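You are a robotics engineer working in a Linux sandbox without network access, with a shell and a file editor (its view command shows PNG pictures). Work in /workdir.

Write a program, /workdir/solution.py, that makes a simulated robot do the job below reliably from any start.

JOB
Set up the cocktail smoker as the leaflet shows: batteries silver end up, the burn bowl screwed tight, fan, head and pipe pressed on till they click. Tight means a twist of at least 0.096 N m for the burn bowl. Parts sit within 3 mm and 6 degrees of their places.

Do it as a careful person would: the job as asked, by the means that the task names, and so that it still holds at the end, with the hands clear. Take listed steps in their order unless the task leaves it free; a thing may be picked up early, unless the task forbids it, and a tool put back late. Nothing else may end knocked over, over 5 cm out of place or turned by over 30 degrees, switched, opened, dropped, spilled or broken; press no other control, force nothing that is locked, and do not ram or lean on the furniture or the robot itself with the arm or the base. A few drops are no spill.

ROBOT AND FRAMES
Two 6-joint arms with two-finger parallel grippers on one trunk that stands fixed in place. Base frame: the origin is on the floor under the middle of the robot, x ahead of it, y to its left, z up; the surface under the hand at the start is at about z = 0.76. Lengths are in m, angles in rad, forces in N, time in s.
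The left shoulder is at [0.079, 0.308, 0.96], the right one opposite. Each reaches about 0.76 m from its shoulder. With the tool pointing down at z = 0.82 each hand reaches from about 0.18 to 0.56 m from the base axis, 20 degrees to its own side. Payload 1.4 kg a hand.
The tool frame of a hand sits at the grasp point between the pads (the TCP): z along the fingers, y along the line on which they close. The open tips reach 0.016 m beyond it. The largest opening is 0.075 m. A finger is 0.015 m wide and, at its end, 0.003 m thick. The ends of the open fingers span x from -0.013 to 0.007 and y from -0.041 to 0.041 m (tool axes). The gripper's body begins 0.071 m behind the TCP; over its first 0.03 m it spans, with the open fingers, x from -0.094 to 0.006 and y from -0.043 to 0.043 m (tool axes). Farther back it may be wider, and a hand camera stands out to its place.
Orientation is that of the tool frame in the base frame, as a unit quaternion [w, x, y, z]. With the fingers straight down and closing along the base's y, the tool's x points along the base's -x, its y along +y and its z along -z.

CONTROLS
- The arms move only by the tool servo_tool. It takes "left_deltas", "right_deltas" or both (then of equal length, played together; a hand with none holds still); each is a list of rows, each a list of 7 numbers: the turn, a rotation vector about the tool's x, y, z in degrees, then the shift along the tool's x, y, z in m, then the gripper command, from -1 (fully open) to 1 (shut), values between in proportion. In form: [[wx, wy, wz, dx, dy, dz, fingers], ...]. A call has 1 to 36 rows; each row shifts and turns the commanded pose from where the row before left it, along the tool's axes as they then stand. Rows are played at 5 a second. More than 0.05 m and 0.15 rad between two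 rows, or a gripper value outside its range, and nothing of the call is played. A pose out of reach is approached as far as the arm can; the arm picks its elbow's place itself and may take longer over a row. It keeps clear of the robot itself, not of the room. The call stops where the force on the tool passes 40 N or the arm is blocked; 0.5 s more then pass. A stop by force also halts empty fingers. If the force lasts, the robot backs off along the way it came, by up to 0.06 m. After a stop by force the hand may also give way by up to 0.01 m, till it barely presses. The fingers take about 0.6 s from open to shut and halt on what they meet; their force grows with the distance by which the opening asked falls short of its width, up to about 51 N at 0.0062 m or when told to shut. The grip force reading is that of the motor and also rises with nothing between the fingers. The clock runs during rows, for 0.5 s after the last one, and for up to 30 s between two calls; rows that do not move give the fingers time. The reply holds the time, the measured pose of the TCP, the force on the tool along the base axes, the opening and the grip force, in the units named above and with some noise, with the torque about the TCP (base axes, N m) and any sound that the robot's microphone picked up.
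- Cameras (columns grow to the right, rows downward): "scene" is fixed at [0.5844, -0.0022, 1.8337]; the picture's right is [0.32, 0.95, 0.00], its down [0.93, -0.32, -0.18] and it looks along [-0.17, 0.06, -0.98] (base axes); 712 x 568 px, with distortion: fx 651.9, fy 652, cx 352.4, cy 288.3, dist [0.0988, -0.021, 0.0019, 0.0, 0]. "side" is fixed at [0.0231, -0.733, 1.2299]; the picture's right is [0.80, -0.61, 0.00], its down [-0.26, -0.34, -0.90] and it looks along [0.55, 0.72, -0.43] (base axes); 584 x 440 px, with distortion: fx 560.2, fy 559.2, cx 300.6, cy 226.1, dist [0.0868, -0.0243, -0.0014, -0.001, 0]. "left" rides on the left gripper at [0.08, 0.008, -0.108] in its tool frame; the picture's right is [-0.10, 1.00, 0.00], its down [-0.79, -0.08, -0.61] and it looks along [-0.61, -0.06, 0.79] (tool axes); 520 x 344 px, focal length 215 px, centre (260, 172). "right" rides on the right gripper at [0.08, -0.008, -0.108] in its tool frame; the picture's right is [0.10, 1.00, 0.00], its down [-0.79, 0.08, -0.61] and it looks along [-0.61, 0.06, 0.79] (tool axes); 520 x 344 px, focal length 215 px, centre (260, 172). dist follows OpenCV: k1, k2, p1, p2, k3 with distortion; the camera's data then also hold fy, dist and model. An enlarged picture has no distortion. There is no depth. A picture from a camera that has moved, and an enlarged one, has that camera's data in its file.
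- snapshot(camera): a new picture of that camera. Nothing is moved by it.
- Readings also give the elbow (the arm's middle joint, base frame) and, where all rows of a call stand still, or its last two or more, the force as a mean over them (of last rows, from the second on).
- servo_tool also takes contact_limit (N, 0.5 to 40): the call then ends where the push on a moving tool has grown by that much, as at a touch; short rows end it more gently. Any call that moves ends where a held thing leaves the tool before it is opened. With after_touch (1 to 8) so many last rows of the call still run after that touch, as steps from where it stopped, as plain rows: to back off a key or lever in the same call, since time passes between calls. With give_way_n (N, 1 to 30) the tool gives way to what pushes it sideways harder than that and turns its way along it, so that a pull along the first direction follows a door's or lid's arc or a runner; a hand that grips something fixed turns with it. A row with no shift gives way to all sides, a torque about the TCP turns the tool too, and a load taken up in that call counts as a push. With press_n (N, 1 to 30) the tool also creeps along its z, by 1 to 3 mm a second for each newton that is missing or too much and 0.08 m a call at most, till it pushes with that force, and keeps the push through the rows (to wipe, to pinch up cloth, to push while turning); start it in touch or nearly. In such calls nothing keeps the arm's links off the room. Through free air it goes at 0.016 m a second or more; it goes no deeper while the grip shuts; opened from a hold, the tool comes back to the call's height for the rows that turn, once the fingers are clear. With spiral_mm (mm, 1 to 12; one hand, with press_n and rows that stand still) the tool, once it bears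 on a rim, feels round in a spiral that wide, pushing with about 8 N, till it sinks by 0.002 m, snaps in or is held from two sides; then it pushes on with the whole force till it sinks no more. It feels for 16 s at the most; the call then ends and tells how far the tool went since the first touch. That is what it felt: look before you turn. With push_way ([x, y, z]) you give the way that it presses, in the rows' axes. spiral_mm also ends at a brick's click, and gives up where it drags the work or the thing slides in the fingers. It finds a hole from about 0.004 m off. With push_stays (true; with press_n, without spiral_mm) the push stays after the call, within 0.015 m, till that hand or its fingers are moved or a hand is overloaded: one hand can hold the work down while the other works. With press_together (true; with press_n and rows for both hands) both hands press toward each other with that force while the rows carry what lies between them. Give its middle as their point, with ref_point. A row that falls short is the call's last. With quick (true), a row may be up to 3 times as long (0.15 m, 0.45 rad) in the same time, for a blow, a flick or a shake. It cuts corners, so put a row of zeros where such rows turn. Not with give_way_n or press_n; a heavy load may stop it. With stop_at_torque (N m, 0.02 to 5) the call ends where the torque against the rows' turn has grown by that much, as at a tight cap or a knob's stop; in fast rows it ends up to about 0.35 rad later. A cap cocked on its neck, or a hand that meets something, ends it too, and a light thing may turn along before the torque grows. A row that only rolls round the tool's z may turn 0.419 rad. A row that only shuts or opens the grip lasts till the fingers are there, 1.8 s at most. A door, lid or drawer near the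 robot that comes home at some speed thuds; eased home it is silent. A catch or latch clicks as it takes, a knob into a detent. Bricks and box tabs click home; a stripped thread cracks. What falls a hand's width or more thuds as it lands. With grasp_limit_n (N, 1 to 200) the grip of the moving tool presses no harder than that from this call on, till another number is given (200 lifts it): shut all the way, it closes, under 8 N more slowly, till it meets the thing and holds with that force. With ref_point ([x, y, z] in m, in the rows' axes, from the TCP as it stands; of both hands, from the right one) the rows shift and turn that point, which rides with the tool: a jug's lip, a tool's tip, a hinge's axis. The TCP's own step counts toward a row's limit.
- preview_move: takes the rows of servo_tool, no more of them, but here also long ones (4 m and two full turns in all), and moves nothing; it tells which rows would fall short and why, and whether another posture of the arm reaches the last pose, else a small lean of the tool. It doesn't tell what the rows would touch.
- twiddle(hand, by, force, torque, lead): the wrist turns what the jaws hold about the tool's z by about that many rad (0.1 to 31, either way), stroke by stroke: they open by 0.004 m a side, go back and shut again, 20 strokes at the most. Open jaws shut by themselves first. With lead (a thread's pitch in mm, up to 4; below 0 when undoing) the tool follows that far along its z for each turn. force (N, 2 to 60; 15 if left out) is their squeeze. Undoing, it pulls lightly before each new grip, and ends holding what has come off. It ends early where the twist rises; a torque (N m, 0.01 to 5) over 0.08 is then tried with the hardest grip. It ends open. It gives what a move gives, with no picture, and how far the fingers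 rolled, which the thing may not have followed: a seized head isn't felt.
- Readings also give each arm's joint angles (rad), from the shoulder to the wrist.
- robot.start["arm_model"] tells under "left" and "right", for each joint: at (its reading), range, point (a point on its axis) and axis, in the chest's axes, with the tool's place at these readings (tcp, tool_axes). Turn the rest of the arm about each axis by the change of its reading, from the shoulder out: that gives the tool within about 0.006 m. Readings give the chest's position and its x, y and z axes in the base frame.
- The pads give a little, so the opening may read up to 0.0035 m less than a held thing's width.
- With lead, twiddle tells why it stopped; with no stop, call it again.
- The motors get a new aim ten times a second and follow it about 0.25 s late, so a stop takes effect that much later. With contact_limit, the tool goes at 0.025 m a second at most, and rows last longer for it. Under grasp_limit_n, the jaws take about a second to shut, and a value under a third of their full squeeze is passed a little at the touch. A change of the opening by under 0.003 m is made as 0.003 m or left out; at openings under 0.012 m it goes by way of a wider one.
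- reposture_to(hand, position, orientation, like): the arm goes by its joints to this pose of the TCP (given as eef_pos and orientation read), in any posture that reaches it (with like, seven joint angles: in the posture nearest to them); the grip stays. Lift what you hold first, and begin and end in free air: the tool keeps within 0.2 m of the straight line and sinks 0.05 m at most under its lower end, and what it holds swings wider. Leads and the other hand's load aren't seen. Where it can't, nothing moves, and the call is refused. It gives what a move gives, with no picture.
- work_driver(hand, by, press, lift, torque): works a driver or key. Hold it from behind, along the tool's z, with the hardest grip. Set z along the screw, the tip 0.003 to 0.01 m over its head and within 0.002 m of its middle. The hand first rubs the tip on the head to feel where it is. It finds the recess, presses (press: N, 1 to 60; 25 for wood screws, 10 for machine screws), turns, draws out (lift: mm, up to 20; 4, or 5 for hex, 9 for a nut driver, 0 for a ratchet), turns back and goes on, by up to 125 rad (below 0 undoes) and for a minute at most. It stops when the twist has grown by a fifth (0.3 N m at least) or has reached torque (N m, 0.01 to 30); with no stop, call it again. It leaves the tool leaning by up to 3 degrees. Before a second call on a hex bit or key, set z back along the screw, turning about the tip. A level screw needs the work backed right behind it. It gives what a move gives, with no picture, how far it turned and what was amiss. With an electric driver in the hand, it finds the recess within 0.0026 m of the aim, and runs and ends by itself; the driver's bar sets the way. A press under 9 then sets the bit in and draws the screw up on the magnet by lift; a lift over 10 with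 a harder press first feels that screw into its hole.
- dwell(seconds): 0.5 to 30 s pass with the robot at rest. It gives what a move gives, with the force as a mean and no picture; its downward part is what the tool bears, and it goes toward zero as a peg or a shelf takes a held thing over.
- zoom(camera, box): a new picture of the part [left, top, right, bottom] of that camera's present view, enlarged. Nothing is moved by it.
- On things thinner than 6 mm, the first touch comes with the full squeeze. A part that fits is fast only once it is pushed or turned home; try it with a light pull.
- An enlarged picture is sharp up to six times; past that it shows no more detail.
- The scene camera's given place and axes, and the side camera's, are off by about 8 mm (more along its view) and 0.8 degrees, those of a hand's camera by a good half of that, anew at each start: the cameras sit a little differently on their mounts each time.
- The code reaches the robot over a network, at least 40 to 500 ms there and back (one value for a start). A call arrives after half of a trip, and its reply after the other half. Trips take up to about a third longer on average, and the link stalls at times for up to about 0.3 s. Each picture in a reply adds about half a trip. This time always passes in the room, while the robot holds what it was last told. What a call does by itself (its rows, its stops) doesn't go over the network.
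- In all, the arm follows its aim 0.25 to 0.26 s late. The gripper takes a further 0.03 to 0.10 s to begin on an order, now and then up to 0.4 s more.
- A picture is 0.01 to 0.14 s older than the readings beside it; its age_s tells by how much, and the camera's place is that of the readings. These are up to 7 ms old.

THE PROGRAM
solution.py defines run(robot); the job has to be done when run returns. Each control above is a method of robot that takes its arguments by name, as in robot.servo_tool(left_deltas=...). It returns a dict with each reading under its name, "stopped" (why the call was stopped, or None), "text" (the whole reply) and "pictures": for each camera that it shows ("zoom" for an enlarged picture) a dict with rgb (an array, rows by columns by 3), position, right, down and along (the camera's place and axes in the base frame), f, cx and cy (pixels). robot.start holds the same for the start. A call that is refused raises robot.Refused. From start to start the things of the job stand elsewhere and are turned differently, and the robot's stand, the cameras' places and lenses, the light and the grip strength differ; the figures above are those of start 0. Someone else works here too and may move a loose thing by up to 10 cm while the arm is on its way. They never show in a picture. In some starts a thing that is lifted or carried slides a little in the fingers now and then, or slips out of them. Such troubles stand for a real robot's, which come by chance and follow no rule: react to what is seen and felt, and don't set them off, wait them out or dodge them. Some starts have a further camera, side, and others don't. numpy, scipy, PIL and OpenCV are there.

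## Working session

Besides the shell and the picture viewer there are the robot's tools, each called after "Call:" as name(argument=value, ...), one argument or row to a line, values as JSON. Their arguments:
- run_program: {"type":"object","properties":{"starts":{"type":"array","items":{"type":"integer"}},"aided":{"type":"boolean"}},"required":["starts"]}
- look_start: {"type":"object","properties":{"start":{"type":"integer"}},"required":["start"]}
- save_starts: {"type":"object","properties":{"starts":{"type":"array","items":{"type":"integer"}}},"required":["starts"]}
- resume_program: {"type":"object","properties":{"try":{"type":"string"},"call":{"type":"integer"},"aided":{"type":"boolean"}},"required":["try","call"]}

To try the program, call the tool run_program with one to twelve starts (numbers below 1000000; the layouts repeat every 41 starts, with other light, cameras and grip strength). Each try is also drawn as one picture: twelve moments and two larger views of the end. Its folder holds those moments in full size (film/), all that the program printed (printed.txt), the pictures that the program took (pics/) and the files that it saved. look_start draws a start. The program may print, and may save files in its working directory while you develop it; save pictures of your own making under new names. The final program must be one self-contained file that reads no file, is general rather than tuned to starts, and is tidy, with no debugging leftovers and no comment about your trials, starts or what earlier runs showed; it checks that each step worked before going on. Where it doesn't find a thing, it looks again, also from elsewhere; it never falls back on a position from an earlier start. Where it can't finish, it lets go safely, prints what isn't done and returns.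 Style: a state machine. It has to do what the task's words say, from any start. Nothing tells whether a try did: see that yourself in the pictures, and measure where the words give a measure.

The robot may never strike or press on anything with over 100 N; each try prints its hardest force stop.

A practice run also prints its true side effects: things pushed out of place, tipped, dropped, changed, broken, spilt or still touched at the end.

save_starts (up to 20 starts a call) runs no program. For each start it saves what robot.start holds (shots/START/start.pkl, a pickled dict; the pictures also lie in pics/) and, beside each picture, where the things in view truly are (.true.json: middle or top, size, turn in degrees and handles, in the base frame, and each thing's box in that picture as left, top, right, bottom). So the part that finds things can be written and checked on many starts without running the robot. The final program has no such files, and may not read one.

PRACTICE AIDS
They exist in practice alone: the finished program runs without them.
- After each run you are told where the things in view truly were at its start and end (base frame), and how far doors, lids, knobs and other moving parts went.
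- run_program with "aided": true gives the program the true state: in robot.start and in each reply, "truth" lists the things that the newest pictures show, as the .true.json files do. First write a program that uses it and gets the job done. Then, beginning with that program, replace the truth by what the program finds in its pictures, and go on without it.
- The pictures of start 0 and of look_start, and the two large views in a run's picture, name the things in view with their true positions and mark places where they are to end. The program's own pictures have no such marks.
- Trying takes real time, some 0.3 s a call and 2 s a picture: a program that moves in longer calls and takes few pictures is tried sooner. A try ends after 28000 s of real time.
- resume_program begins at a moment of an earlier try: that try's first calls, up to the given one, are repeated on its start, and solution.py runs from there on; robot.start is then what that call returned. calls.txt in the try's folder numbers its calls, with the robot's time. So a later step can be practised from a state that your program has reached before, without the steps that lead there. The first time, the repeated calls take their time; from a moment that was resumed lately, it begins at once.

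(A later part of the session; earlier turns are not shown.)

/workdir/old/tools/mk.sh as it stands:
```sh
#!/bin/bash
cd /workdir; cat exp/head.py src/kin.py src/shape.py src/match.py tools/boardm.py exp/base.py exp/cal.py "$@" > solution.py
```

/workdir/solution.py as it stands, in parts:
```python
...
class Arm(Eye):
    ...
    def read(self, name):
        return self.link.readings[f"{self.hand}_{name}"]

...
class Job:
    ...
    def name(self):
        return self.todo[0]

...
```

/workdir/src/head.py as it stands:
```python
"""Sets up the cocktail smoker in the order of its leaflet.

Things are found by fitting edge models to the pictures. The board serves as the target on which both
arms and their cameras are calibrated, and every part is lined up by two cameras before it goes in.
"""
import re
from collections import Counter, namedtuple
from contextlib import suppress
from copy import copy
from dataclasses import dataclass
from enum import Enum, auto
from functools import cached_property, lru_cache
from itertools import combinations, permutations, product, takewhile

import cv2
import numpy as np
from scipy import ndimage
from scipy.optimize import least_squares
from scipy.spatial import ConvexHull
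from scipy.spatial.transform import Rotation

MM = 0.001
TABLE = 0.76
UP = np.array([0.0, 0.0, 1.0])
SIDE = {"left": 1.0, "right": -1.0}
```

```bash
cd /workdir && cat tools/mk.sh && tools/mk.sh && wc solution.py && awk 'length>130' solution.py | wc -l && python -m pyflakes solution.py; grep -n -i -E "debug|truth|trial|start [0-9]|run [0-9]|open\(|imwrite|pickle|TODO|XXX" solution.py | head -20; diff old/final_057.py solution.py
```

```text
#!/bin/bash
cd /workdir; cat $(for f in $(cat src/ORDER); do echo src/$f.py; done) "$@" > solution.py; python -c "exec(open('solution.py').read().replace(\"open('log.txt'\",\"open('/dev/null'\"))"
  2377  14625 115642 solution.py
0
1733:        self.todo, self.untouched, self.flaws = list(PARTS), set(PARTS), []
1755:        return self.todo[0]
1788:        return [name for name in SEARCHES if name in self.todo and name not in (*self.places, self.arm.load)]
1808:            if name not in self.todo and part.base in self.places:
2003:        if not self.todo:
2268:        self.places[self.todo.pop(0)] = seat
2271:            self.todo.insert(0, part.base)
2325:        for name in self.untouched & set(self.todo):
2371:        undone = self.flaws + self.todo
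875c875
< PAD, TIP = np.array([[-2, 0, 8], [5.5, 0, 16]]) * MM
---
> PAD, TIP = np.array([[-2, 0, 8], [4.5, 0, 16]]) * MM
1710a1711
>     ROLL = auto()
1935a1937,1951
>     def touch(self, point, over):
>         """Sets the tips of the shut fingers lightly on a point, aiming from so far over it. Gives the tool pose for that."""
>         arm, tilts = self.arm, np.radians(np.arange(10, 56, 5))
>         tools = np.array([pose(tool_axes(bearing(arm.hand, point), tilt), point) @ pose(p=-TIP) for tilt in tilts])
>         T = tools[(strain(arm, tools, 0.02) + 5 * tilts).argmin()]
>         arm.opening = 0.0
>         self.room.travel(arm, moved(T, (over + 0.02) * UP), 0.01)
>         arm.glide(moved(T, over * UP), 0.3)
>         arm.settle(moved(T, over * UP), TIP, 2 * MM)
>         if self.sight.board_for(arm) is not None:
>             T = moved(T, apply(self.sight.board_for(arm) @ inv(self.places["board"]), point) - point)
>         arm.settle(moved(T, over * UP), TIP, MM)
>         arm.lower(over - 0.002, 0.012, 2)
>         return T
> 
2218c2234
<         If the ice lies too high, the glass is checked once more.
---
>         If the ice lies aside it is rolled, and if it lies too high the glass is checked once more.
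2230a2247,2248
>         if self.name == "ice":
>             P = moved(seat, apply(P, self.shape.middle) - apply(seat, self.shape.middle))
2232c2250,2251
<         askew = np.hypot(x, y) > part.play + 1 or P[2, 2] < np.cos(0.09) and self.name != "ice"
---
>         aside = np.hypot(x, y)
>         askew = aside > part.play + 1 or P[2, 2] < np.cos(0.09)
2240a2260,2264
>         elif part.fall and aside > 1.8 and z <= 1.5 and self.visits[State.ROLL] < 5:
>             self.places[self.name] = P
>             return State.ROLL
>         if part.fall and aside > 3:
>             self.flaws.append(f"{self.name} (it lies off the middle)")
2256,2264c2280
<         crown = apply(self.goal, np.array(part.crown) * MM)
<         tilts = np.radians(np.arange(10, 56, 5))
<         tools = np.array([pose(tool_axes(bearing(arm.hand, crown), tilt), crown) @ pose(p=-TIP) for tilt in tilts])
<         T = tools[(strain(arm, tools, 0.02) + 5 * tilts).argmin()]
<         arm.opening = 0.0
<         self.room.travel(arm, moved(T, 0.03 * UP), 0.01)
<         arm.glide(moved(T, 0.01 * UP), 0.3)
<         arm.settle(moved(T, 0.01 * UP), TIP, MM)
<         arm.lower(0.008, 0.012, 2)
---
>         T = self.touch(apply(self.goal, np.array(part.crown) * MM), 0.01)
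2266a2283,2297
>         return State.CHECK
> 
>     def roll(self):
>         """Rolls the ice to the middle of the glass under the tips of the shut fingers, which go twice as far as it does.
> 
>         They skid if they get far ahead of its top, so they start behind it, and farther behind each time.
>         """
>         arm, rest = self.arm, inv(self.goal) @ self.places[self.name]
>         self.follow_board()
>         self.places[self.name] = P = self.goal @ rest
>         way = (self.goal - P)[:3, 3] * [1, 1, 0]
>         self.touch(apply(P, self.shape.box[1] * UP) - way * (0.2 + 0.3 * self.visits[State.ROLL]), 0.02)
>         arm.glide(moved(arm.tool, 2 * way), 0.03, force=1.5)
>         arm.glide(moved(arm.tool, 0.004 * UP), 0.03)
>         arm.glide(moved(arm.tool, 0.04 * UP), 0.25)
python3.13: No module named pyflakes
```

```bash
cd /workdir && cat tmp/rl.sh; cat tmp/end057.py; ls; ls runs 2>/dev/null | tail -15
```

```text
for r in "$@"; do echo "#### $r"; sed -n "/== check \['ice'\]/,\$p" runs/$r/log.txt | grep -E "TRUE|DISPLACE|tip|locate ice|== roll|!!" | sed -E 's/locate ice ([0-9.]+ [0-9]+) moved.*goal.*\|/seen \1/; s/ glass \[.*//; s/ real.*//' ; done
import numpy as np
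N=['bat1','bat2','pellet','glass','ice','dome','fan','head','bowl','pipe']
nom=np.array([(62.6,10.2),(62.6,-10.2),(100,0),(-62,0),(-62,0),(-62,0),(94,0),(82,0),(100,0),(-2.7,0)])
E={30:[(539,53),(518,51),(533,15),(515,176),(519,178),(516,176),(532,21),(530,33),(532,15),(522,116)],
31:[(558,-84),(537,-82),(544,-121),(561,41),(562,41),(560,41),(544,-114),(546,-102),(544,-120),(554,-19)],
32:[(531,18),(511,18),(524,-19),(515,142),(516,143),(514,142),(522,-13),(522,-1),(523,-19),(518,82)],
33:[(527,-68),(508,-66),(515,-104),(526,58),(527,56),(525,57),(516,-98),(517,-86),(516,-104),(522,-3)],
34:[(549,-60),(529,-58),(535,-96),(552,66),(551,65),(551,66),(536,-90),(537,-78),(536,-95),(546,6)],
35:[(552,-5),(532,-6),(543,-43),(538,119),(539,120),(538,120),(543,-36),(543,-24),(543,-42),(540,60)],
36:[(557,-101),(537,-99),(544,-137),(559,24),(561,24),(559,24),(544,-131),(545,-119),(543,-137),(553,-35)],
37:[(525,-85),(506,-82),(512,-121),(528,41),(529,41),(528,40),(512,-114),(513,-102),(512,-120),(521,-19)],
38:[(528,43),(508,41),(522,6),(505,167),(505,165),(506,167),(521,12),(520,24),(522,6),(512,107)],
39:[(545,-47),(525,-46),(533,-84),(543,78),(545,77),(544,78),(533,-78),(534,-66),(533,-84),(539,18)]}
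print('   ',*[f'{n:>6}' for n in N],' ice-glass')
for s,p in E.items():
    p=np.array(p,float)@[1,1j];q=nom@[1,1j];k=[0,1,6,7,8,9]
    r=((p[k]-p[k].mean())*np.conj(q[k]-q[k].mean())).sum();r/=abs(r)
    d=abs((p-p[k].mean())/r+q[k].mean()-q)
    print(s,'',*[f'{v:6.1f}' for v in d],f'{abs(p[4]-p[3]):8.1f}')
exp
old
pics
runs
shots
solution.py
src
start0
tmp
tools
058_start62
059_start137
060_start137
061_start109
061_start134
061_start137
061_start138
061_start141
061_start143
061_start149
061_start30
061_start31
061_start36
061_start62
_stand
```

```bash
cd /workdir && cp solution.py old/final_062.py && cp -r src old/src_062 && python - <<'E'
import ast,re,collections
s=open('solution.py').read()
t=ast.parse(s)
words=collections.Counter(re.findall(r'\w+',s))
for n in ast.walk(t):
    if isinstance(n,(ast.FunctionDef,ast.ClassDef)) and words[n.name]<2 and not n.name.startswith('__'): print('unused',n.name)
for n in t.body:
    if isinstance(n,ast.Assign):
        for x in ast.walk(n):
            if isinstance(x,ast.Name) and isinstance(x.ctx,ast.Store) and words[x.id]<2: print('unused var',x.id)
    if isinstance(n,(ast.Import,ast.ImportFrom)):
        for a in n.names:
            nm=(a.asname or a.name).split('.')[0]
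            if words[nm]<2: print('unused import',nm)
E
sed -n 1690,1800p solution.py; sed -n 2215,2377p solution.py
```

```text
unused choose
unused approach
unused grasp
unused hand_over
unused align
unused screw
unused tighten
unused recentre
unused release
unused check
unused poke
unused lost
unused back_off
unused swap
unused give_up
unused finish
HARDEST = 34    # N, short of the force that stops the arm


class State(Enum):
    CHOOSE = auto()
    FIND = auto()
    CALIBRATE = auto()
    APPROACH = auto()
    GRASP = auto()
    HAND_OVER = auto()
    CARRY = auto()
    ALIGN = auto()
    INSERT = auto()
    PRESS = auto()
    THREAD = auto()
    SCREW = auto()
    TIGHTEN = auto()
    RECENTRE = auto()
    RELEASE = auto()
    CHECK = auto()
    POKE = auto()
    ROLL = auto()
    LOST = auto()
    BACK_OFF = auto()
    SWAP = auto()
    PUT_DOWN = auto()
    GIVE_UP = auto()
    FINISH = auto()
    DONE = auto()


PATIENCE = {State.CHOOSE: 40, State.SCREW: 40, State.FIND: 8}    # visits to a state for one part


class Job:
    """The state machine. Each state is the method of its name, which returns the next state."""

    def __init__(self, robot):
        self.link = Link(robot)
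        self.arms = self.link.arms
        self.room = Room(self.arms)
        self.sight = Sight(self.link, self.room)
        self.places = self.room.places
        self.todo, self.untouched, self.flaws = list(PARTS), set(PARTS), []
        self.arm, self.plan, self.arc, self.twists, self.calibrated = self.arms["right"], Plan(), (0, 0), 0, False
        self.visits, self.failed, self.misses, self.doubts, self.last_held = Counter(), [], [], {}, {}

    def run(self, state=State.CHOOSE):
        while state is not State.DONE:
            self.visits[state] += 1
            if self.visits[state] > PATIENCE.get(state, 12):
                state = State.GIVE_UP
            elif self.arm.load and self.arm.width < self.part.width / 2 and state is not State.FINISH:
                state = State.LOST
            try:
                state = getattr(self, state.name.lower())()
            except Slipped:
                state = State.LOST
            except (Blocked, self.link.robot.Refused):
                state = State.BACK_OFF

    # ------------------------------------------------------------ what is known of the part in hand

    @property
    def name(self):
        return self.todo[0]

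    @property
    def part(self):
        return PARTS[self.name]

    @property
    def shape(self):
        return SHAPES[self.name]

    @property
    def other(self):
        return next(arm for arm in self.arms.values() if arm is not self.arm)

    @property
    def goal(self):
        return self.places[self.part.base] @ shift(*self.part.seat)

    @property
    def held(self):
        return self.arm.tool @ self.arm.hold

    @property
    def height(self):
        """How far the held part is over its seat, in millimetres."""
        return (self.held[2, 3] - self.goal[2, 3]) / MM

    @property
    def clicked(self):
        return self.link.heard.rfind("snap") > self.link.heard.rfind("pop")

    @property
    def missing(self):
        return [name for name in SEARCHES if name in self.todo and name not in (*self.places, self.arm.load)]

    def layouts(self, name):
        """The ways in which a thing may stand or lie, each with the poses of all that goes with it."""
        if name not in self.untouched:
            return [{name: rest} for rest in (UPRIGHT, *TUMBLED.get(name, ()))]
        for holder, seats in HOLDERS.items():
            if name in seats:
                return [{holder: UPRIGHT, **{rider: at for rider, at in seats.items() if rider in self.untouched}}]
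        return [{name: UPRIGHT}]

    def relocate(self, change):
        """Corrects the place of the part, and of all that goes with it."""
    def recentre(self):
        """Lifts the open fingers off the bowl and sets them round it anew."""
        arm, self.twists = self.arm, self.twists % 3
        arm.grip(self.part.width + 18)
        arm.glide(moved(arm.tool, 0.03 * UP), 0.3)
        arm.glide(moved(self.tool_for(self.goal), 0.035 * UP), 0.6)
        self.sight.boards.clear()
        self.follow_board()
        arm.glide(self.tool_for(self.goal), 0.3)
        return State.TIGHTEN if self.twists else State.SCREW

    def release(self):
        """Lets go. Inside the glass the fingers close again once the ice is down, or their backs would lift the glass."""
        self.let_go(self.goal, *((3, -10) if self.name == "ice" else [8]))
        return State.CHECK

    def check(self):
        """Measures the part in its place. If it stands proud it is pressed again; if it is askew it is set anew.

        If the ice lies aside it is rolled, and if it lies too high the glass is checked once more.
        """
        part = self.part
        self.arm.grip(OPEN)
        self.sight.boards.clear()
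        seat = self.goal @ shift(0, 0, -part.fall)
        P = self.measure(([seat], 0.008))
        if P is None:
            leans = 0 * UP, *circle(0.14, 6)[0], *circle(0.3, 6)[0]
            perches = [seat @ shift(0, 0, part.sink) @ pose(rot(lean)) for lean in leans]
            P = seat if self.clicked else self.measure((perches, 0.02))
        if P is None:
            return State.LOST
        if self.name == "ice":
            P = moved(seat, apply(P, self.shape.middle) - apply(seat, self.shape.middle))
        x, y, z = (inv(seat) @ P)[:3, 3] / MM
        aside = np.hypot(x, y)
        askew = aside > part.play + 1 or P[2, 2] < np.cos(0.09)
        if self.name == "bowl":
            if z > part.play:
                return State.RECENTRE
        elif not self.clicked and (askew or z > (part.sink + 0.5 if part.crown else part.play)):
            self.places[self.name] = P
            return State.APPROACH
        elif part.crown and (z > part.play or part.clicks and not self.clicked and self.visits[State.POKE] < 3):
            return State.POKE
        elif part.fall and aside > 1.8 and z <= 1.5 and self.visits[State.ROLL] < 5:
            self.places[self.name] = P
            return State.ROLL
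        if part.fall and aside > 3:
            self.flaws.append(f"{self.name} (it lies off the middle)")
        if part.clicks and (askew or not self.clicked):
            self.flaws.append(f"{self.name} ({'it has clicked, but sits askew' if askew else 'no click was heard'})")
        self.sight.landmark = LANDMARKS.get(self.name, self.sight.landmark)
        self.places[self.todo.pop(0)] = seat
        self.visits, self.failed, self.misses, self.link.heard = Counter(), [], [], ""
        if part.fall and z > 1.5:
            self.todo.insert(0, part.base)
            return State.CHECK
        return State.CHOOSE

    def poke(self):
        """Presses the part home with the tips of the shut fingers."""
        arm, part = self.arm, self.part
        self.follow_board()
        self.places[self.name] = self.goal
        T = self.touch(apply(self.goal, np.array(part.crown) * MM), 0.01)
        self.bear_down(T, TIP, HARDEST if part.push > 10 else 10)
        arm.glide(moved(arm.tool, 0.03 * UP), 0.3)
        return State.CHECK

    def roll(self):
        """Rolls the ice to the middle of the glass under the tips of the shut fingers, which go twice as far as it does.

        They skid if they get far ahead of its top, so they start behind it, and farther behind each time.
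        """
        arm, rest = self.arm, inv(self.goal) @ self.places[self.name]
        self.follow_board()
        self.places[self.name] = P = self.goal @ rest
        way = (self.goal - P)[:3, 3] * [1, 1, 0]
        self.touch(apply(P, self.shape.box[1] * UP) - way * (0.2 + 0.3 * self.visits[State.ROLL]), 0.02)
        arm.glide(moved(arm.tool, 2 * way), 0.03, force=1.5)
        arm.glide(moved(arm.tool, 0.004 * UP), 0.03)
        arm.glide(moved(arm.tool, 0.04 * UP), 0.25)
        return State.CHECK

    def lost(self):
        """The part isn't where it was thought to be, or has left the fingers. At times it is sought off its holder."""
        arm = self.arm
        if arm.load:
            print(f"The {self.name} has left the fingers.")
            self.last_held[self.name] = self.held
            arm.unload()
            arm.glide(moved(arm.tool, 0.03 * UP), 0.5)
        if self.name in self.places:
            self.misses.append(apply(self.places[self.name], self.shape.middle))
        self.untouched.discard(self.name)
        if not self.visits[State.GRASP] and self.visits[State.LOST] % 3 != 2:
            self.untouched.add(self.name)
        for name in self.layouts(self.name)[0]:
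            self.places.pop(name, None)
        return State.FIND

    def back_off(self):
        """An arm was stopped on its way, so the things on the table are looked for anew, and other grips are tried."""
        for arm in self.arms.values():
            arm.glide(moved(arm.tool, 0.03 * UP + 0.03 * unit(shoulder(arm.hand) - arm.tool[:3, 3])), 0.4)
        if self.arm.load and self.visits[State.BACK_OFF] % 2 == 0:
            return State.PUT_DOWN
        if self.plan.arm:
            self.failed.append(self.plan.pick)
        for name in self.untouched & set(self.todo):
            for member in self.layouts(name)[0]:
                self.places.pop(member, None)
        return State.FIND

    def swap(self):
        """The part sits so in the fingers that this hand can't put it in place, so the other hand is to take it."""
        self.plan = Planner(self.room, self.name, self.goal, []).swapped(self.arm, self.other)
        return State.CHOOSE

    def put_down(self):
        """Sets the held part on a free spot of the table, from where it can be gripped afresh."""
        self.room.park(self.other)
        arm, bodies, width = self.arm, self.room.bodies(self.arm).values(), round(self.arm.width + 11)
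        rests = [UPRIGHT] * (self.name != "pipe") + TUMBLED.get(self.name, [])
        radius = np.linalg.norm(self.shape.box[1, :2])
        spots, rim = corners(np.arange(0.36 + radius, 0.6, 0.03), np.arange(-0.36, 0.37, 0.04), [TABLE]), circle(radius, 12)[0]
        rooms = [min(self.room.clearance(np.vstack([rim, rim / 2]) + spot + 0.008 * UP, bodies), 0.045)
                 - 0.05 * np.linalg.norm(spot - arm.tool[:3, 3]) for spot in spots]
        spots = spots[np.argsort(rooms)[::-max(self.visits[State.PUT_DOWN], 1)][:8]]
        places = np.array([pose(rz(yaw), spot) @ rest for spot, yaw, rest in product(spots, HEADINGS, rests)])
        drops = np.maximum(0.006 - headroom(hand_skin(width), places @ inv(arm.hold)), 0)
        tools = moved(places @ inv(arm.hold), drops[:, None] * UP)
        costs = strain(arm, tools, 0.03, self.room.gauge(arm, width)) + 300 * drops - 5 * places[:, 2, 2]
        best = costs.argmin()
        if costs[best] == np.inf:
            raise Blocked
        self.room.travel(arm, moved(tools[best], 0.02 * UP))
        arm.lower(arm.tool[2, 3] - tools[best, 2, 3], 0.02, 2)
        self.let_go(places[best], 10)
        arm.glide(arm.tool @ shift(0, 0, -40), 0.25)
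        return State.CHOOSE

    def give_up(self):
        if self.arm.load:
            with suppress(Slipped, Blocked, self.link.robot.Refused):
                self.put_down()
        return State.FINISH

    def finish(self):
        for arm in (self.arm, self.other):
            with suppress(Slipped, Blocked, self.link.robot.Refused):
                if not arm.load and arm.opening == 0:
                    arm.grip(arm.width + 10)
                    arm.glide(backed(arm.tool, 0.03), 0.3)
                self.room.park(arm)
        undone = self.flaws + self.todo
        print("Not done: " + ", ".join(undone) if undone else "The smoker is set up.")
        return State.DONE


def run(robot):
    Job(robot).run()
```

```bash
cd /workdir && bash tmp/rl.sh 061_start137 061_start30 061_start62 | cut -c1-170 | head -70
```

```text
#### 061_start137
  seen 0.71 96 0.2 0.4 -38.9 mm] 2
  TRUE CHOOSE ice-glass [0. 0.]
  DISPLACE by [3.15 3.22 0.  ]
    tip [-1.68 -1.85 39.92] F [-1.8  1.   0.2] (-21 25)
    tip [-1.85 -1.5  21.45] F [ 0.7 -1.   1.3] (-21 25)
    tip [-2.73 -1.54 19.55] F [ 0.2 -1.7  0.9] (-21 25)
    tip [-3.02 -2.64 20.19] F [-3.2  0.9 -0.3] (-21 25)
    tip [-1.81 -0.3  23.12] F [ 0.1  0.6 -0.2] (-21 25)
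    tip [-2.33 -2.67 18.77] F [-1.   0.4  0.5] (-21 25)
    tip [-3.07 -2.13 21.25] F [-1.8  1.2 -0.2] (-22 25)
    tip [-2.91 -0.86  2.49] F [-0.2 -0.7  2.6] (-22 25)
    tip [3.47 6.51 2.6 ] F [-2.8  0.7  1.3] (-22 25)
    tip [4.63 8.28 9.41] F [ 0.8 -0.6 -1.1] (-21 26)
    tip [ 5.84  9.43 52.9 ] F [-0.8  0.2 -1.2] (-21 26)
  TRUE at once ice-glass [1.03 2.99]
  seen 0.76 96 1.7 4.0 -38.8 mm] 2
  TRUE ROLL ice-glass [1.03 2.99]
== roll ['ice'] t 274.4
    tip [ 3.43  5.7  39.57] F [-4.2  2.8 -0.8] (-21 25)
    tip [ 0.96  6.51 20.27] F [ 0.5 -1.1 -0.3] (-21 25)
    tip [ 1.22  6.79 20.24] F [ 0.6 -0.8  1.6] (-21 25)
    tip [-0.32  5.07 20.31] F [-0.7  1.2 -0.1] (-22 25)
    tip [-0.03  6.5  21.97] F [ 3.6 -0.5  0.3] (-22 25)
    tip [-0.52  5.82  2.8 ] F [0.2 0.6 1.6] (-21 25)
    tip [-3.68 -1.7   3.71] F [ 2.1 -0.6  0.2] (-21 25)
    tip [-4.3  -1.16  8.5 ] F [ 0.4  0.1 -1.2] (-21 25)
    tip [-4.6  -0.74 49.54] F [-0.5  1.  -0.3] (-21 25)
  seen 0.69 96 -0.7 -0.3 -38.9 mm] 2
  TRUE CHOOSE ice-glass [-1.    0.01]
  DISPLACE by [-3.52  2.81  0.  ]
    tip [ 2.86 -2.72 42.3 ] F [-0.3  0.9  0.4] (-21 25)
    tip [ 1.61 -1.27 22.72] F [-0.2 -0.1  2. ] (-21 25)
    tip [ 2.38 -2.52 18.58] F [-2.2  0.6  0.5] (-21 25)
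    tip [ 1.47 -3.02 19.27] F [ 0.7 -0.1  0.6] (-21 25)
    tip [ 1.91 -1.84 21.5 ] F [0.3 0.6 0.1] (-21 25)
    tip [ 2.38 -1.9   2.56] F [-2.2  0.2  1.9] (-21 25)
    tip [-3.85  3.46  3.08] F [-1.7  0.2  0.7] (-21 25)
    tip [-3.6  5.8 10.5] F [ 4.4 -2.3 -0.4] (-22 26)
    tip [-3.    7.8  54.61] F [ 2.5 -0.5 -0.8] (-22 26)
  TRUE at once ice-glass [-2.96  3.04]
  seen 0.66 96 -3.0 2.7 -38.7 mm] 2
  TRUE ROLL ice-glass [-2.96  3.04]
== roll ['ice'] t 338.6
    tip [-1.89  5.62 44.08] F [0.1 0.2 1.8] (-21 25)
    tip [-4.02  4.58 21.47] F [-0.5 -1.   0.3] (-21 25)
    tip [-4.55  3.31 17.29] F [ 1.  -0.9  0.1] (-20 25)
    tip [-3.25  3.93 23.32] F [0.  0.  0.4] (-20 25)
    tip [-3.45  3.45 23.15] F [ 0.1 -0.3  0.2] (-20 25)
    tip [-3.18  4.01  2.79] F [ 1.3 -1.4  2.4] (-21 25)
    tip [ 4.11 -1.38  3.59] F [ 1.5 -0.4  1.5] (-21 25)
    tip [ 5.5   0.01 11.65] F [-0.5  0.3 -0.8] (-21 25)
    tip [ 6.62  1.94 55.95] F [ 1.8 -0.3 -0.5] (-21 26)
  seen 0.70 96 0.1 0.6 -38.7 mm] 2
  TRUE CHOOSE ice-glass [0. 0.]
  DISPLACE by [-0.14 -4.5   0.  ]
    tip [ 0.84  2.39 44.92] F [0.8 0.  0.2] (-22 25)
    tip [-0.63  3.08 23.21] F [ 0.3 -0.6  1.2] (-21 25)
    tip [-0.35  2.18 21.85] F [-1.1  0.1  1.2] (-22 25)
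    tip [-3.61  0.77 17.98] F [-1.4  0.3 -0.1] (-21 25)
    tip [-2.72  2.   21.95] F [-3.   0.6  0.5] (-21 25)
    tip [-3.34  0.68  2.71] F [-2.2  1.   1. ] (-21 25)
    tip [-2.85 -9.62  3.25] F [ 2.6 -0.8  0.2] (-21 24)
    tip [-0.78 -8.32 10.8 ] F [ 1.4  0.3 -1.7] (-21 24)
    tip [ 2.34 -7.2  55.42] F [-0.5  0.  -0.2] (-21 25)
  TRUE at once ice-glass [-1.04 -3.99]
  seen 0.71 96 -0.1 -4.0 -38.7 mm] 2
  TRUE ROLL ice-glass [-1.04 -3.99]
== roll ['ice'] t 403.1
    tip [ 1.85 -4.59 44.09] F [-0.3 -0.1 -0.2] (-22 25)
```

Call:
run_program(
  starts=[40,167,171,175,179,183,187,191,194,197],
)

```text
start 40: the program ran to its end; ended at 1030 s after 674 calls; force stops 0; side effects: none; picture: runs/062_start40/film.png
truly, at the start (base frame, m): battery middle [0.554, -0.188, 0.799], turned -74.0 degrees; battery middle [0.568, -0.238, 0.799], turned -74.0 degrees; oak pellet middle [0.583, -0.288, 0.789], turned -74.0 degrees; rocks glass middle [0.367, 0.199, 0.792], turned -81.0 degrees; ice ball middle [0.398, 0.319, 0.783], turned -104.0 degrees; smoke dome middle [0.556, 0.378, 0.825], turned -116.0 degrees; fan wheel middle [0.378, -0.019, 0.767], turned -114.0 degrees; smoker head middle [0.432, -0.227, 0.782], turned -94.0 degrees; burn bowl middle [0.447, -0.315, 0.773], turned -98.0 degrees; smoke pipe middle [0.683, -0.247, 0.815], turned 84.0 degrees; saucer middle [0.275, -0.796, 0.93], turned -176.0 degrees; smoker board middle [0.525, 0.075, 0.806], turned -86.0 degrees; ice mould middle [0.398, 0.319, 0.765], turned -104.0 degrees; top left island unit drawer middle [0.03, -0.742, 0.783], slid to 0.0 (shut 0.0, open 0.475); hibiscus bottle middle [0.577, -0.651, 0.793], turned 7.0 degrees; leaflet middle [0.689, 0.078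, 0.905], turned -84.0 degrees
truly, at the end (base frame, m): battery middle [0.54, 0.013, 0.829], turned -55.0 degrees; battery middle [0.52, 0.011, 0.829], turned -64.0 degrees; oak pellet middle [0.532, -0.026, 0.89], turned -33.0 degrees; rocks glass middle [0.52, 0.137, 0.812], turned -96.0 degrees; ice ball middle [0.521, 0.136, 0.81], turned -120.0 degrees; smoke dome middle [0.521, 0.137, 0.845], turned -132.0 degrees; fan wheel middle [0.532, -0.019, 0.849], turned -141.0 degrees; smoker head middle [0.531, -0.007, 0.857], turned -87.0 degrees; burn bowl middle [0.532, -0.025, 0.876], turned 126.0 degrees; smoke pipe middle [0.525, 0.076, 0.904], turned -86.0 degrees; ice mould middle [0.398, 0.319, 0.765], turned -104.0 degrees; saucer middle [0.275, -0.796, 0.93], turned -176.0 degrees; shot glass middle [0.091, -0.82, 0.95], turned -176.0 degrees
truly, parts that move: top left island unit drawer slides from 0 (shut) to 475 (open) mm: 0 at the start, 0 to 0 on the way, 0 at the end
The smoker is set up.

start 167: the program ran to its end; ended at 1293 s after 763 calls; force stops 0; side effects: none; picture: runs/062_start167/film.png
truly, at the start (base frame, m): battery middle [0.531, -0.216, 0.799], turned -80.0 degrees; battery middle [0.54, -0.268, 0.799], turned -80.0 degrees; oak pellet middle [0.549, -0.319, 0.789], turned -80.0 degrees; rocks glass middle [0.4, 0.235, 0.792], turned -108.0 degrees; ice ball middle [0.485, 0.312, 0.783], turned -88.0 degrees; smoke dome middle [0.651, 0.309, 0.825], turned -68.0 degrees; fan wheel middle [0.412, -0.186, 0.767], turned -111.0 degrees; smoker head middle [0.414, -0.325, 0.782], turned -93.0 degrees; burn bowl middle [0.506, -0.39, 0.773], turned -108.0 degrees; smoke pipe middle [0.709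, -0.353, 0.815], turned 101.0 degrees; saucer middle [0.152, -0.828, 0.93], turned 175.0 degrees; smoker board middle [0.538, -0.008, 0.806], turned -95.0 degrees; hibiscus bottle middle [0.473, -0.734, 0.793], turned -2.0 degrees; ice mould middle [0.485, 0.312, 0.765], turned -88.0 degrees; top left island unit drawer middle [-0.081, -0.736, 0.783], slid to 0.0 (shut 0.0, open 0.475); leaflet middle [0.704, -0.022, 0.905], turned -94.0 degrees
truly, at the end (base frame, m): battery middle [0.543, -0.072, 0.829], turned -60.0 degrees; battery middle [0.523, -0.071, 0.829], turned -75.0 degrees; oak pellet middle [0.53, -0.109, 0.89], turned -65.0 degrees; rocks glass middle [0.543, 0.053, 0.812], turned -131.0 degrees; ice ball middle [0.544, 0.052, 0.81], turned -119.0 degrees; smoke dome middle [0.542, 0.053, 0.845], turned -97.0 degrees; fan wheel middle [0.53, -0.103, 0.849], turned -72.0 degrees; smoker head middle [0.532, -0.091, 0.857], turned -94.0 degrees; burn bowl middle [0.531, -0.109, 0.876], turned 111.0 degrees; smoke pipe middle [0.538, -0.007, 0.905], turned -94.0 degrees; saucer middle [0.152, -0.828, 0.93], turned 175.0 degrees; ice mould middle [0.485, 0.312, 0.765], turned -88.0 degrees
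truly, parts that move: top left island unit drawer slides from 0 (shut) to 475 (open) mm: 0 at the start, 0 to 0 on the way, 0 at the end
The dome has left the fingers.
The smoker is set up.

start 171: the program ran to its end; ended at 1221 s after 813 calls; force stops 0; side effects: none; picture: runs/062_start171/film.png
truly, at the start (base frame, m): battery middle [0.525, -0.087, 0.799], turned -81.0 degrees; battery middle [0.533, -0.138, 0.799], turned -81.0 degrees; oak pellet middle [0.542, -0.189, 0.789], turned -81.0 degrees; rocks glass middle [0.37, 0.267, 0.792], turned -78.0 degrees; ice ball middle [0.366, 0.417, 0.783], turned -62.0 degrees; smoke dome middle [0.531, 0.406, 0.825], turned -94.0 degrees; fan wheel middle [0.387, 0.01, 0.767], turned -73.0 degrees; smoker head middle [0.459, -0.208, 0.782], turned -87.0 degrees; burn bowl middle [0.375, -0.238, 0.773], turned -67.0 degrees; smoke pipe middle [0.659, -0.206, 0.815], turned 110.0 degrees; smoker board middle [0.516, 0.121, 0.806], turned -84.0 degrees; ice mould middle [0.366, 0.417, 0.765], turned -62.0 degrees; top left island unit drawer middle [0.043, -0.709, 0.783], slid to 0.0 (shut 0.0, open 0.475); leaflet middle [0.676, 0.122, 0.905], turned -83.0 degrees; hibiscus bottle middle [0.587, -0.603, 0.793], turned 9.0 degrees; parts holder middle [0.533, -0.138, 0.774], turned -81.0 degrees
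truly, at the end (base frame, m): battery middle [0.532, 0.059, 0.829], turned -70.0 degrees; battery middle [0.512, 0.057, 0.829], turned -61.0 degrees; oak pellet middle [0.527, 0.022, 0.891], turned -54.0 degrees; rocks glass middle [0.509, 0.182, 0.812], turned -94.0 degrees; ice ball middle [0.51, 0.182, 0.81], turned -99.0 degrees; smoke dome middle [0.509, 0.182, 0.845], turned -111.0 degrees; fan wheel middle [0.526, 0.027, 0.849], turned -90.0 degrees; smoker head middle [0.525, 0.039, 0.857], turned -85.0 degrees; burn bowl middle [0.527, 0.022, 0.877], turned 113.0 degrees; smoke pipe middle [0.517, 0.123, 0.905], turned -84.0 degrees; ice mould middle [0.366, 0.417, 0.765], turned -62.0 degrees; saucer middle [0.289, -0.757, 0.93], turned -174.0 degrees; shot glass middle [0.106, -0.786, 0.95], turned -174.0 degrees; top left island unit drawer middle [0.043, -0.709, 0.783], slid to 0.0 (shut 0.0, open 0.475)
truly, parts that move: top left island unit drawer slides from 0 (shut) to 475 (open) mm: 0 at the start, 0 to 0 on the way, 0 at the end
The second battery has left the fingers.
The smoker is set up.

start 175: the program ran to its end; ended at 1267 s after 767 calls; force stops 0; side effects: none; picture: runs/062_start175/film.png
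truly, at the start (base frame, m): battery middle [0.498, -0.197, 0.799], turned -85.0 degrees; battery middle [0.503, -0.249, 0.799], turned -85.0 degrees; oak pellet middle [0.507, -0.3, 0.789], turned -85.0 degrees; rocks glass middle [0.4, 0.227, 0.792], turned -105.0 degrees; ice ball middle [0.483, 0.261, 0.783], turned -110.0 degrees; smoke dome middle [0.62, 0.326, 0.825], turned -109.0 degrees; fan wheel middle [0.364, -0.112, 0.767], turned -121.0 degrees; smoker head middle [0.386, -0.298, 0.782], turned -87.0 degrees; burn bowl middle [0.439, -0.376, 0.773], turned -100.0 degrees; smoke pipe middle [0.616, -0.338, 0.815], turned 77.0 degrees; parts holder middle [0.503, -0.249, 0.774], turned -85.0 degrees; smoker board middle [0.531, 0.011, 0.806], turned -94.0 degrees; ice mould middle [0.483, 0.261, 0.765], turned -110.0 degrees; parts holder middle [0.616, -0.339, 0.791], turned -103.0 degrees; leaflet middle [0.691, -0.007, 0.905], turned -94.0 degrees
truly, at the end (base frame, m): battery middle [0.537, -0.052, 0.829], turned -53.0 degrees; battery middle [0.517, -0.051, 0.829], turned -74.0 degrees; oak pellet middle [0.525, -0.09, 0.89], turned -64.0 degrees; rocks glass middle [0.535, 0.073, 0.812], turned -130.0 degrees; ice ball middle [0.535, 0.071, 0.81], turned -123.0 degrees; smoke dome middle [0.536, 0.073, 0.845], turned -133.0 degrees; fan wheel middle [0.525, -0.083, 0.849], turned -102.0 degrees; smoker head middle [0.526, -0.071, 0.857], turned -93.0 degrees; burn bowl middle [0.525, -0.089, 0.876], turned 120.0 degrees; smoke pipe middle [0.531, 0.012, 0.904], turned -94.0 degrees; saucer middle [0.158, -0.815, 0.93], turned 176.0 degrees
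The smoker is set up.

start 179: the program ran to its end; ended at 1077 s after 725 calls; force stops 0; side effects: none; picture: runs/062_start179/film.png
truly, at the start (base frame, m): battery middle [0.507, -0.185, 0.799], turned -77.0 degrees; battery middle [0.518, -0.235, 0.799], turned -77.0 degrees; oak pellet middle [0.53, -0.286, 0.789], turned -77.0 degrees; rocks glass middle [0.522, 0.201, 0.792], turned -100.0 degrees; ice ball middle [0.438, 0.371, 0.783], turned -80.0 degrees; smoke dome middle [0.681, 0.311, 0.825], turned -64.0 degrees; fan wheel middle [0.384, -0.09, 0.767], turned -82.0 degrees; smoker head middle [0.362, -0.288, 0.782], turned -126.0 degrees; burn bowl middle [0.351, -0.375, 0.773], turned -115.0 degrees; smoke pipe middle [0.691, -0.336, 0.815], turned 96.0 degrees; parts holder middle [0.518, -0.235, 0.774], turned -77.0 degrees; smoker board middle [0.518, 0.015, 0.806], turned -94.0 degrees; leaflet middle [0.681, -0.005, 0.905], turned -95.0 degrees; ice mould middle [0.438, 0.371, 0.765], turned -80.0 degrees
truly, at the end (base frame, m): battery middle [0.523, -0.049, 0.829], turned -54.0 degrees; battery middle [0.503, -0.047, 0.829], turned -73.0 degrees; oak pellet middle [0.51, -0.085, 0.891], turned -63.0 degrees; rocks glass middle [0.521, 0.076, 0.812], turned -124.0 degrees; ice ball middle [0.521, 0.076, 0.81], turned -115.0 degrees; smoke dome middle [0.522, 0.077, 0.845], turned -90.0 degrees; fan wheel middle [0.511, -0.079, 0.849], turned -88.0 degrees; smoker head middle [0.512, -0.067, 0.857], turned -95.0 degrees; burn bowl middle [0.51, -0.085, 0.877], turned 102.0 degrees; smoke pipe middle [0.518, 0.017, 0.904], turned -94.0 degrees; ice mould middle [0.438, 0.371, 0.765], turned -80.0 degrees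; saucer middle [0.144, -0.811, 0.93], turned 176.0 degrees
The smoker is set up.

start 183: the program ran to its end; ended at 1168 s after 748 calls; force stops 0; side effects: none; picture: runs/062_start183/film.png
truly, at the start (base frame, m): battery middle [0.489, -0.209, 0.799], turned -73.0 degrees; battery middle [0.504, -0.259, 0.799], turned -73.0 degrees; oak pellet middle [0.519, -0.309, 0.789], turned -73.0 degrees; rocks glass middle [0.451, 0.246, 0.792], turned -103.0 degrees; ice ball middle [0.518, 0.334, 0.783], turned -118.0 degrees; smoke dome middle [0.673, 0.28, 0.825], turned -91.0 degrees; fan wheel middle [0.359, -0.171, 0.767], turned -83.0 degrees; smoker head middle [0.379, -0.321, 0.782], turned -101.0 degrees; burn bowl middle [0.325, -0.262, 0.773], turned -92.0 degrees; smoke pipe middle [0.63, -0.367, 0.815], turned 73.0 degrees; smoker board middle [0.52, -0.014, 0.806], turned -97.0 degrees; saucer middle [0.11, -0.822, 0.93], turned 173.0 degrees; hibiscus bottle middle [0.434, -0.736, 0.793], turned -4.0 degrees; parts holder middle [0.504, -0.259, 0.774], turned -73.0 degrees; leaflet middle [0.68, -0.047, 0.905], turned -98.0 degrees; lime bottle middle [0.525, -0.747, 0.793], turned -2.0 degrees
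truly, at the end (base frame, m): battery middle [0.523, -0.077, 0.829], turned -55.0 degrees; battery middle [0.503, -0.075, 0.829], turned -76.0 degrees; oak pellet middle [0.508, -0.113, 0.891], turned -44.0 degrees; rocks glass middle [0.527, 0.048, 0.812], turned -130.0 degrees; ice ball middle [0.528, 0.049, 0.81], turned -145.0 degrees; smoke dome middle [0.527, 0.049, 0.845], turned -118.0 degrees; fan wheel middle [0.51, -0.107, 0.849], turned -40.0 degrees; smoker head middle [0.511, -0.095, 0.857], turned -97.0 degrees; burn bowl middle [0.508, -0.113, 0.877], turned 98.0 degrees; smoke pipe middle [0.52, -0.012, 0.904], turned -97.0 degrees; saucer middle [0.11, -0.822, 0.93], turned 173.0 degrees
The smoker is set up.

start 187: the program ran to its end; ended at 1070 s after 726 calls; force stops 0; side effects: none; picture: runs/062_start187/film.png
truly, at the start (base frame, m): battery middle [0.542, -0.247, 0.799], turned -109.0 degrees; battery middle [0.525, -0.296, 0.799], turned -109.0 degrees; oak pellet middle [0.508, -0.345, 0.789], turned -109.0 degrees; rocks glass middle [0.461, 0.2, 0.792], turned -71.0 degrees; ice ball middle [0.477, 0.29, 0.783], turned -102.0 degrees; smoke dome middle [0.603, 0.271, 0.825], turned -88.0 degrees; fan wheel middle [0.389, -0.194, 0.767], turned -77.0 degrees; smoker head middle [0.362, -0.323, 0.782], turned -86.0 degrees; burn bowl middle [0.485, -0.432, 0.773], turned -112.0 degrees; smoke pipe middle [0.664, -0.378, 0.815], turned 115.0 degrees; smoker board middle [0.548, -0.026, 0.806], turned -97.0 degrees; shot glass middle [-0.048, -0.822, 0.95], turned 173.0 degrees; hibiscus bottle middle [0.461, -0.748, 0.793], turned -4.0 degrees; ice mould middle [0.477, 0.29, 0.765], turned -102.0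 degrees; top left island unit drawer middle [-0.093, -0.733, 0.783], slid to 0.0 (shut 0.0, open 0.475); parts holder middle [0.525, -0.296, 0.774], turned -109.0 degrees
truly, at the end (base frame, m): battery middle [0.551, -0.089, 0.829], turned -87.0 degrees; battery middle [0.531, -0.087, 0.829], turned -98.0 degrees; oak pellet middle [0.535, -0.125, 0.89], turned -66.0 degrees; rocks glass middle [0.555, 0.036, 0.812], turned -100.0 degrees; ice ball middle [0.555, 0.037, 0.81], turned -128.0 degrees; smoke dome middle [0.555, 0.036, 0.845], turned -111.0 degrees; fan wheel middle [0.537, -0.119, 0.849], turned -75.0 degrees; smoker head middle [0.539, -0.107, 0.857], turned -96.0 degrees; burn bowl middle [0.536, -0.125, 0.876], turned 97.0 degrees; smoke pipe middle [0.548, -0.024, 0.905], turned -97.0 degrees; saucer middle [0.137, -0.833, 0.93], turned 173.0 degrees; ice mould middle [0.477, 0.29, 0.765], turned -102.0 degrees
truly, parts that move: top left island unit drawer slides from 0 (shut) to 475 (open) mm: 0 at the start, 0 to 0 on the way, 0 at the end
The smoker is set up.

start 191: the program ran to its end; ended at 1143 s after 730 calls; force stops 0; side effects: none; picture: runs/062_start191/film.png
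truly, at the start (base frame, m): battery middle [0.561, -0.228, 0.799], turned -109.0 degrees; battery middle [0.544, -0.278, 0.799], turned -109.0 degrees; oak pellet middle [0.528, -0.327, 0.789], turned -109.0 degrees; rocks glass middle [0.443, 0.166, 0.792], turned -134.0 degrees; ice ball middle [0.46, 0.255, 0.783], turned -125.0 degrees; smoke dome middle [0.622, 0.31, 0.825], turned -72.0 degrees; fan wheel middle [0.394, -0.089, 0.767], turned -77.0 degrees; smoker head middle [0.408, -0.271, 0.782], turned -104.0 degrees; burn bowl middle [0.401, -0.39, 0.773], turned -111.0 degrees; smoke pipe middle [0.691, -0.364, 0.815], turned 69.0 degrees; smoker board middle [0.551, -0.004, 0.806], turned -97.0 degrees; ice mould middle [0.46, 0.255, 0.765], turned -125.0 degrees; parts holder middle [0.544, -0.278, 0.774], turned -109.0 degrees
truly, at the end (base frame, m): battery middle [0.554, -0.068, 0.829], turned -76.0 degrees; battery middle [0.534, -0.066, 0.829], turned -97.0 degrees; oak pellet middle [0.539, -0.104, 0.89], turned -87.0 degrees; rocks glass middle [0.558, 0.057, 0.812], turned -141.0 degrees; ice ball middle [0.558, 0.057, 0.81], turned -152.0 degrees; smoke dome middle [0.557, 0.057, 0.845], turned -99.0 degrees; fan wheel middle [0.54, -0.098, 0.849], turned -80.0 degrees; smoker head middle [0.541, -0.086, 0.857], turned -96.0 degrees; burn bowl middle [0.539, -0.104, 0.876], turned 102.0 degrees; smoke pipe middle [0.55, -0.003, 0.904], turned -96.0 degrees; saucer middle [0.137, -0.81, 0.93], turned 173.0 degrees; ice mould middle [0.46, 0.255, 0.765], turned -125.0 degrees
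The smoker is set up.

start 194: the program ran to its end; ended at 1357 s after 811 calls; force stops 0; side effects: none; picture: runs/062_start194/film.png
truly, at the start (base frame, m): battery middle [0.524, -0.068, 0.799], turned -82.0 degrees; battery middle [0.531, -0.119, 0.799], turned -82.0 degrees; oak pellet middle [0.538, -0.171, 0.789], turned -82.0 degrees; rocks glass middle [0.36, 0.307, 0.792], turned -95.0 degrees; ice ball middle [0.43, 0.348, 0.783], turned -86.0 degrees; smoke dome middle [0.539, 0.42, 0.825], turned -109.0 degrees; fan wheel middle [0.453, -0.089, 0.767], turned -104.0 degrees; smoker head middle [0.404, -0.197, 0.782], turned -88.0 degrees; burn bowl middle [0.395, -0.299, 0.773], turned -84.0 degrees; smoke pipe middle [0.709, -0.202, 0.815], turned 111.0 degrees; smoker board middle [0.523, 0.115, 0.806], turned -84.0 degrees; parts holder middle [0.531, -0.119, 0.774], turned -82.0 degrees; ice mould middle [0.43, 0.348, 0.765], turned -86.0 degrees; leaflet middle [0.69, 0.123, 0.905], turned -86.0 degrees
truly, at the end (base frame, m): battery middle [0.538, 0.053, 0.829], turned -83.0 degrees; battery middle [0.518, 0.051, 0.829], turned -76.0 degrees; oak pellet middle [0.532, 0.015, 0.89], turned -53.0 degrees; rocks glass middle [0.515, 0.177, 0.812], turned -109.0 degrees; ice ball middle [0.515, 0.175, 0.81], turned -109.0 degrees; smoke dome middle [0.516, 0.176, 0.845], turned -123.0 degrees; fan wheel middle [0.531, 0.021, 0.849], turned -112.0 degrees; smoker head middle [0.53, 0.033, 0.857], turned -84.0 degrees; burn bowl middle [0.532, 0.015, 0.876], turned 143.0 degrees; smoke pipe middle [0.521, 0.116, 0.904], turned -84.0 degrees; saucer middle [0.304, -0.765, 0.93], turned -174.0 degrees; shot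 glass middle [0.122, -0.796, 0.95], turned -174.0 degrees; ice mould middle [0.43, 0.348, 0.765], turned -86.0 degrees; top left island unit drawer middle [0.058, -0.72, 0.783], slid to 0.0 (shut 0.0, open 0.475)
truly, parts that move: top left island unit drawer slides from 0 (shut) to 475 (open) mm: 0 at the start, 0 to 0 on the way, 0 at the end
The smoker is set up.

start 197: the program ran to its end; ended at 1096 s after 711 calls; force stops 0; side effects: none; picture: runs/062_start197/film.png
truly, at the start (base frame, m): battery middle [0.491, -0.261, 0.799], turned -88.0 degrees; battery middle [0.492, -0.313, 0.799], turned -88.0 degrees; oak pellet middle [0.494, -0.365, 0.789], turned -88.0 degrees; rocks glass middle [0.452, 0.239, 0.792], turned -110.0 degrees; ice ball middle [0.447, 0.337, 0.783], turned -111.0 degrees; smoke dome middle [0.641, 0.28, 0.825], turned -107.0 degrees; fan wheel middle [0.36, -0.108, 0.767], turned -112.0 degrees; smoker head middle [0.393, -0.298, 0.782], turned -108.0 degrees; burn bowl middle [0.405, -0.39, 0.773], turned -79.0 degrees; smoke pipe middle [0.574, -0.328, 0.815], turned 86.0 degrees; smoker board middle [0.522, -0.004, 0.806], turned -94.0 degrees; parts holder middle [0.492, -0.313, 0.774], turned -88.0 degrees; parts holder middle [0.574, -0.329, 0.791], turned -94.0 degrees; ice mould middle [0.447, 0.337, 0.765], turned -111.0 degrees; leaflet middle [0.69, -0.019, 0.905], turned -93.0 degrees
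truly, at the end (base frame, m): battery middle [0.527, -0.067, 0.829], turned -53.0 degrees; battery middle [0.507, -0.066, 0.829], turned -74.0 degrees; oak pellet middle [0.515, -0.104, 0.891], turned -63.0 degrees; rocks glass middle [0.526, 0.058, 0.812], turned -133.0 degrees; ice ball middle [0.527, 0.057, 0.81], turned -145.0 degrees; smoke dome middle [0.525, 0.058, 0.845], turned -131.0 degrees; fan wheel middle [0.515, -0.098, 0.849], turned -72.0 degrees; smoker head middle [0.516, -0.086, 0.857], turned -94.0 degrees; burn bowl middle [0.515, -0.104, 0.877], turned 136.0 degrees; smoke pipe middle [0.522, -0.002, 0.904], turned -94.0 degrees; ice mould middle [0.447, 0.337, 0.765], turned -111.0 degrees; saucer middle [0.149, -0.83, 0.93], turned 176.0 degrees; parts holder middle [0.492, -0.315, 0.774], turned -88.0 degrees
The smoker is set up.
```

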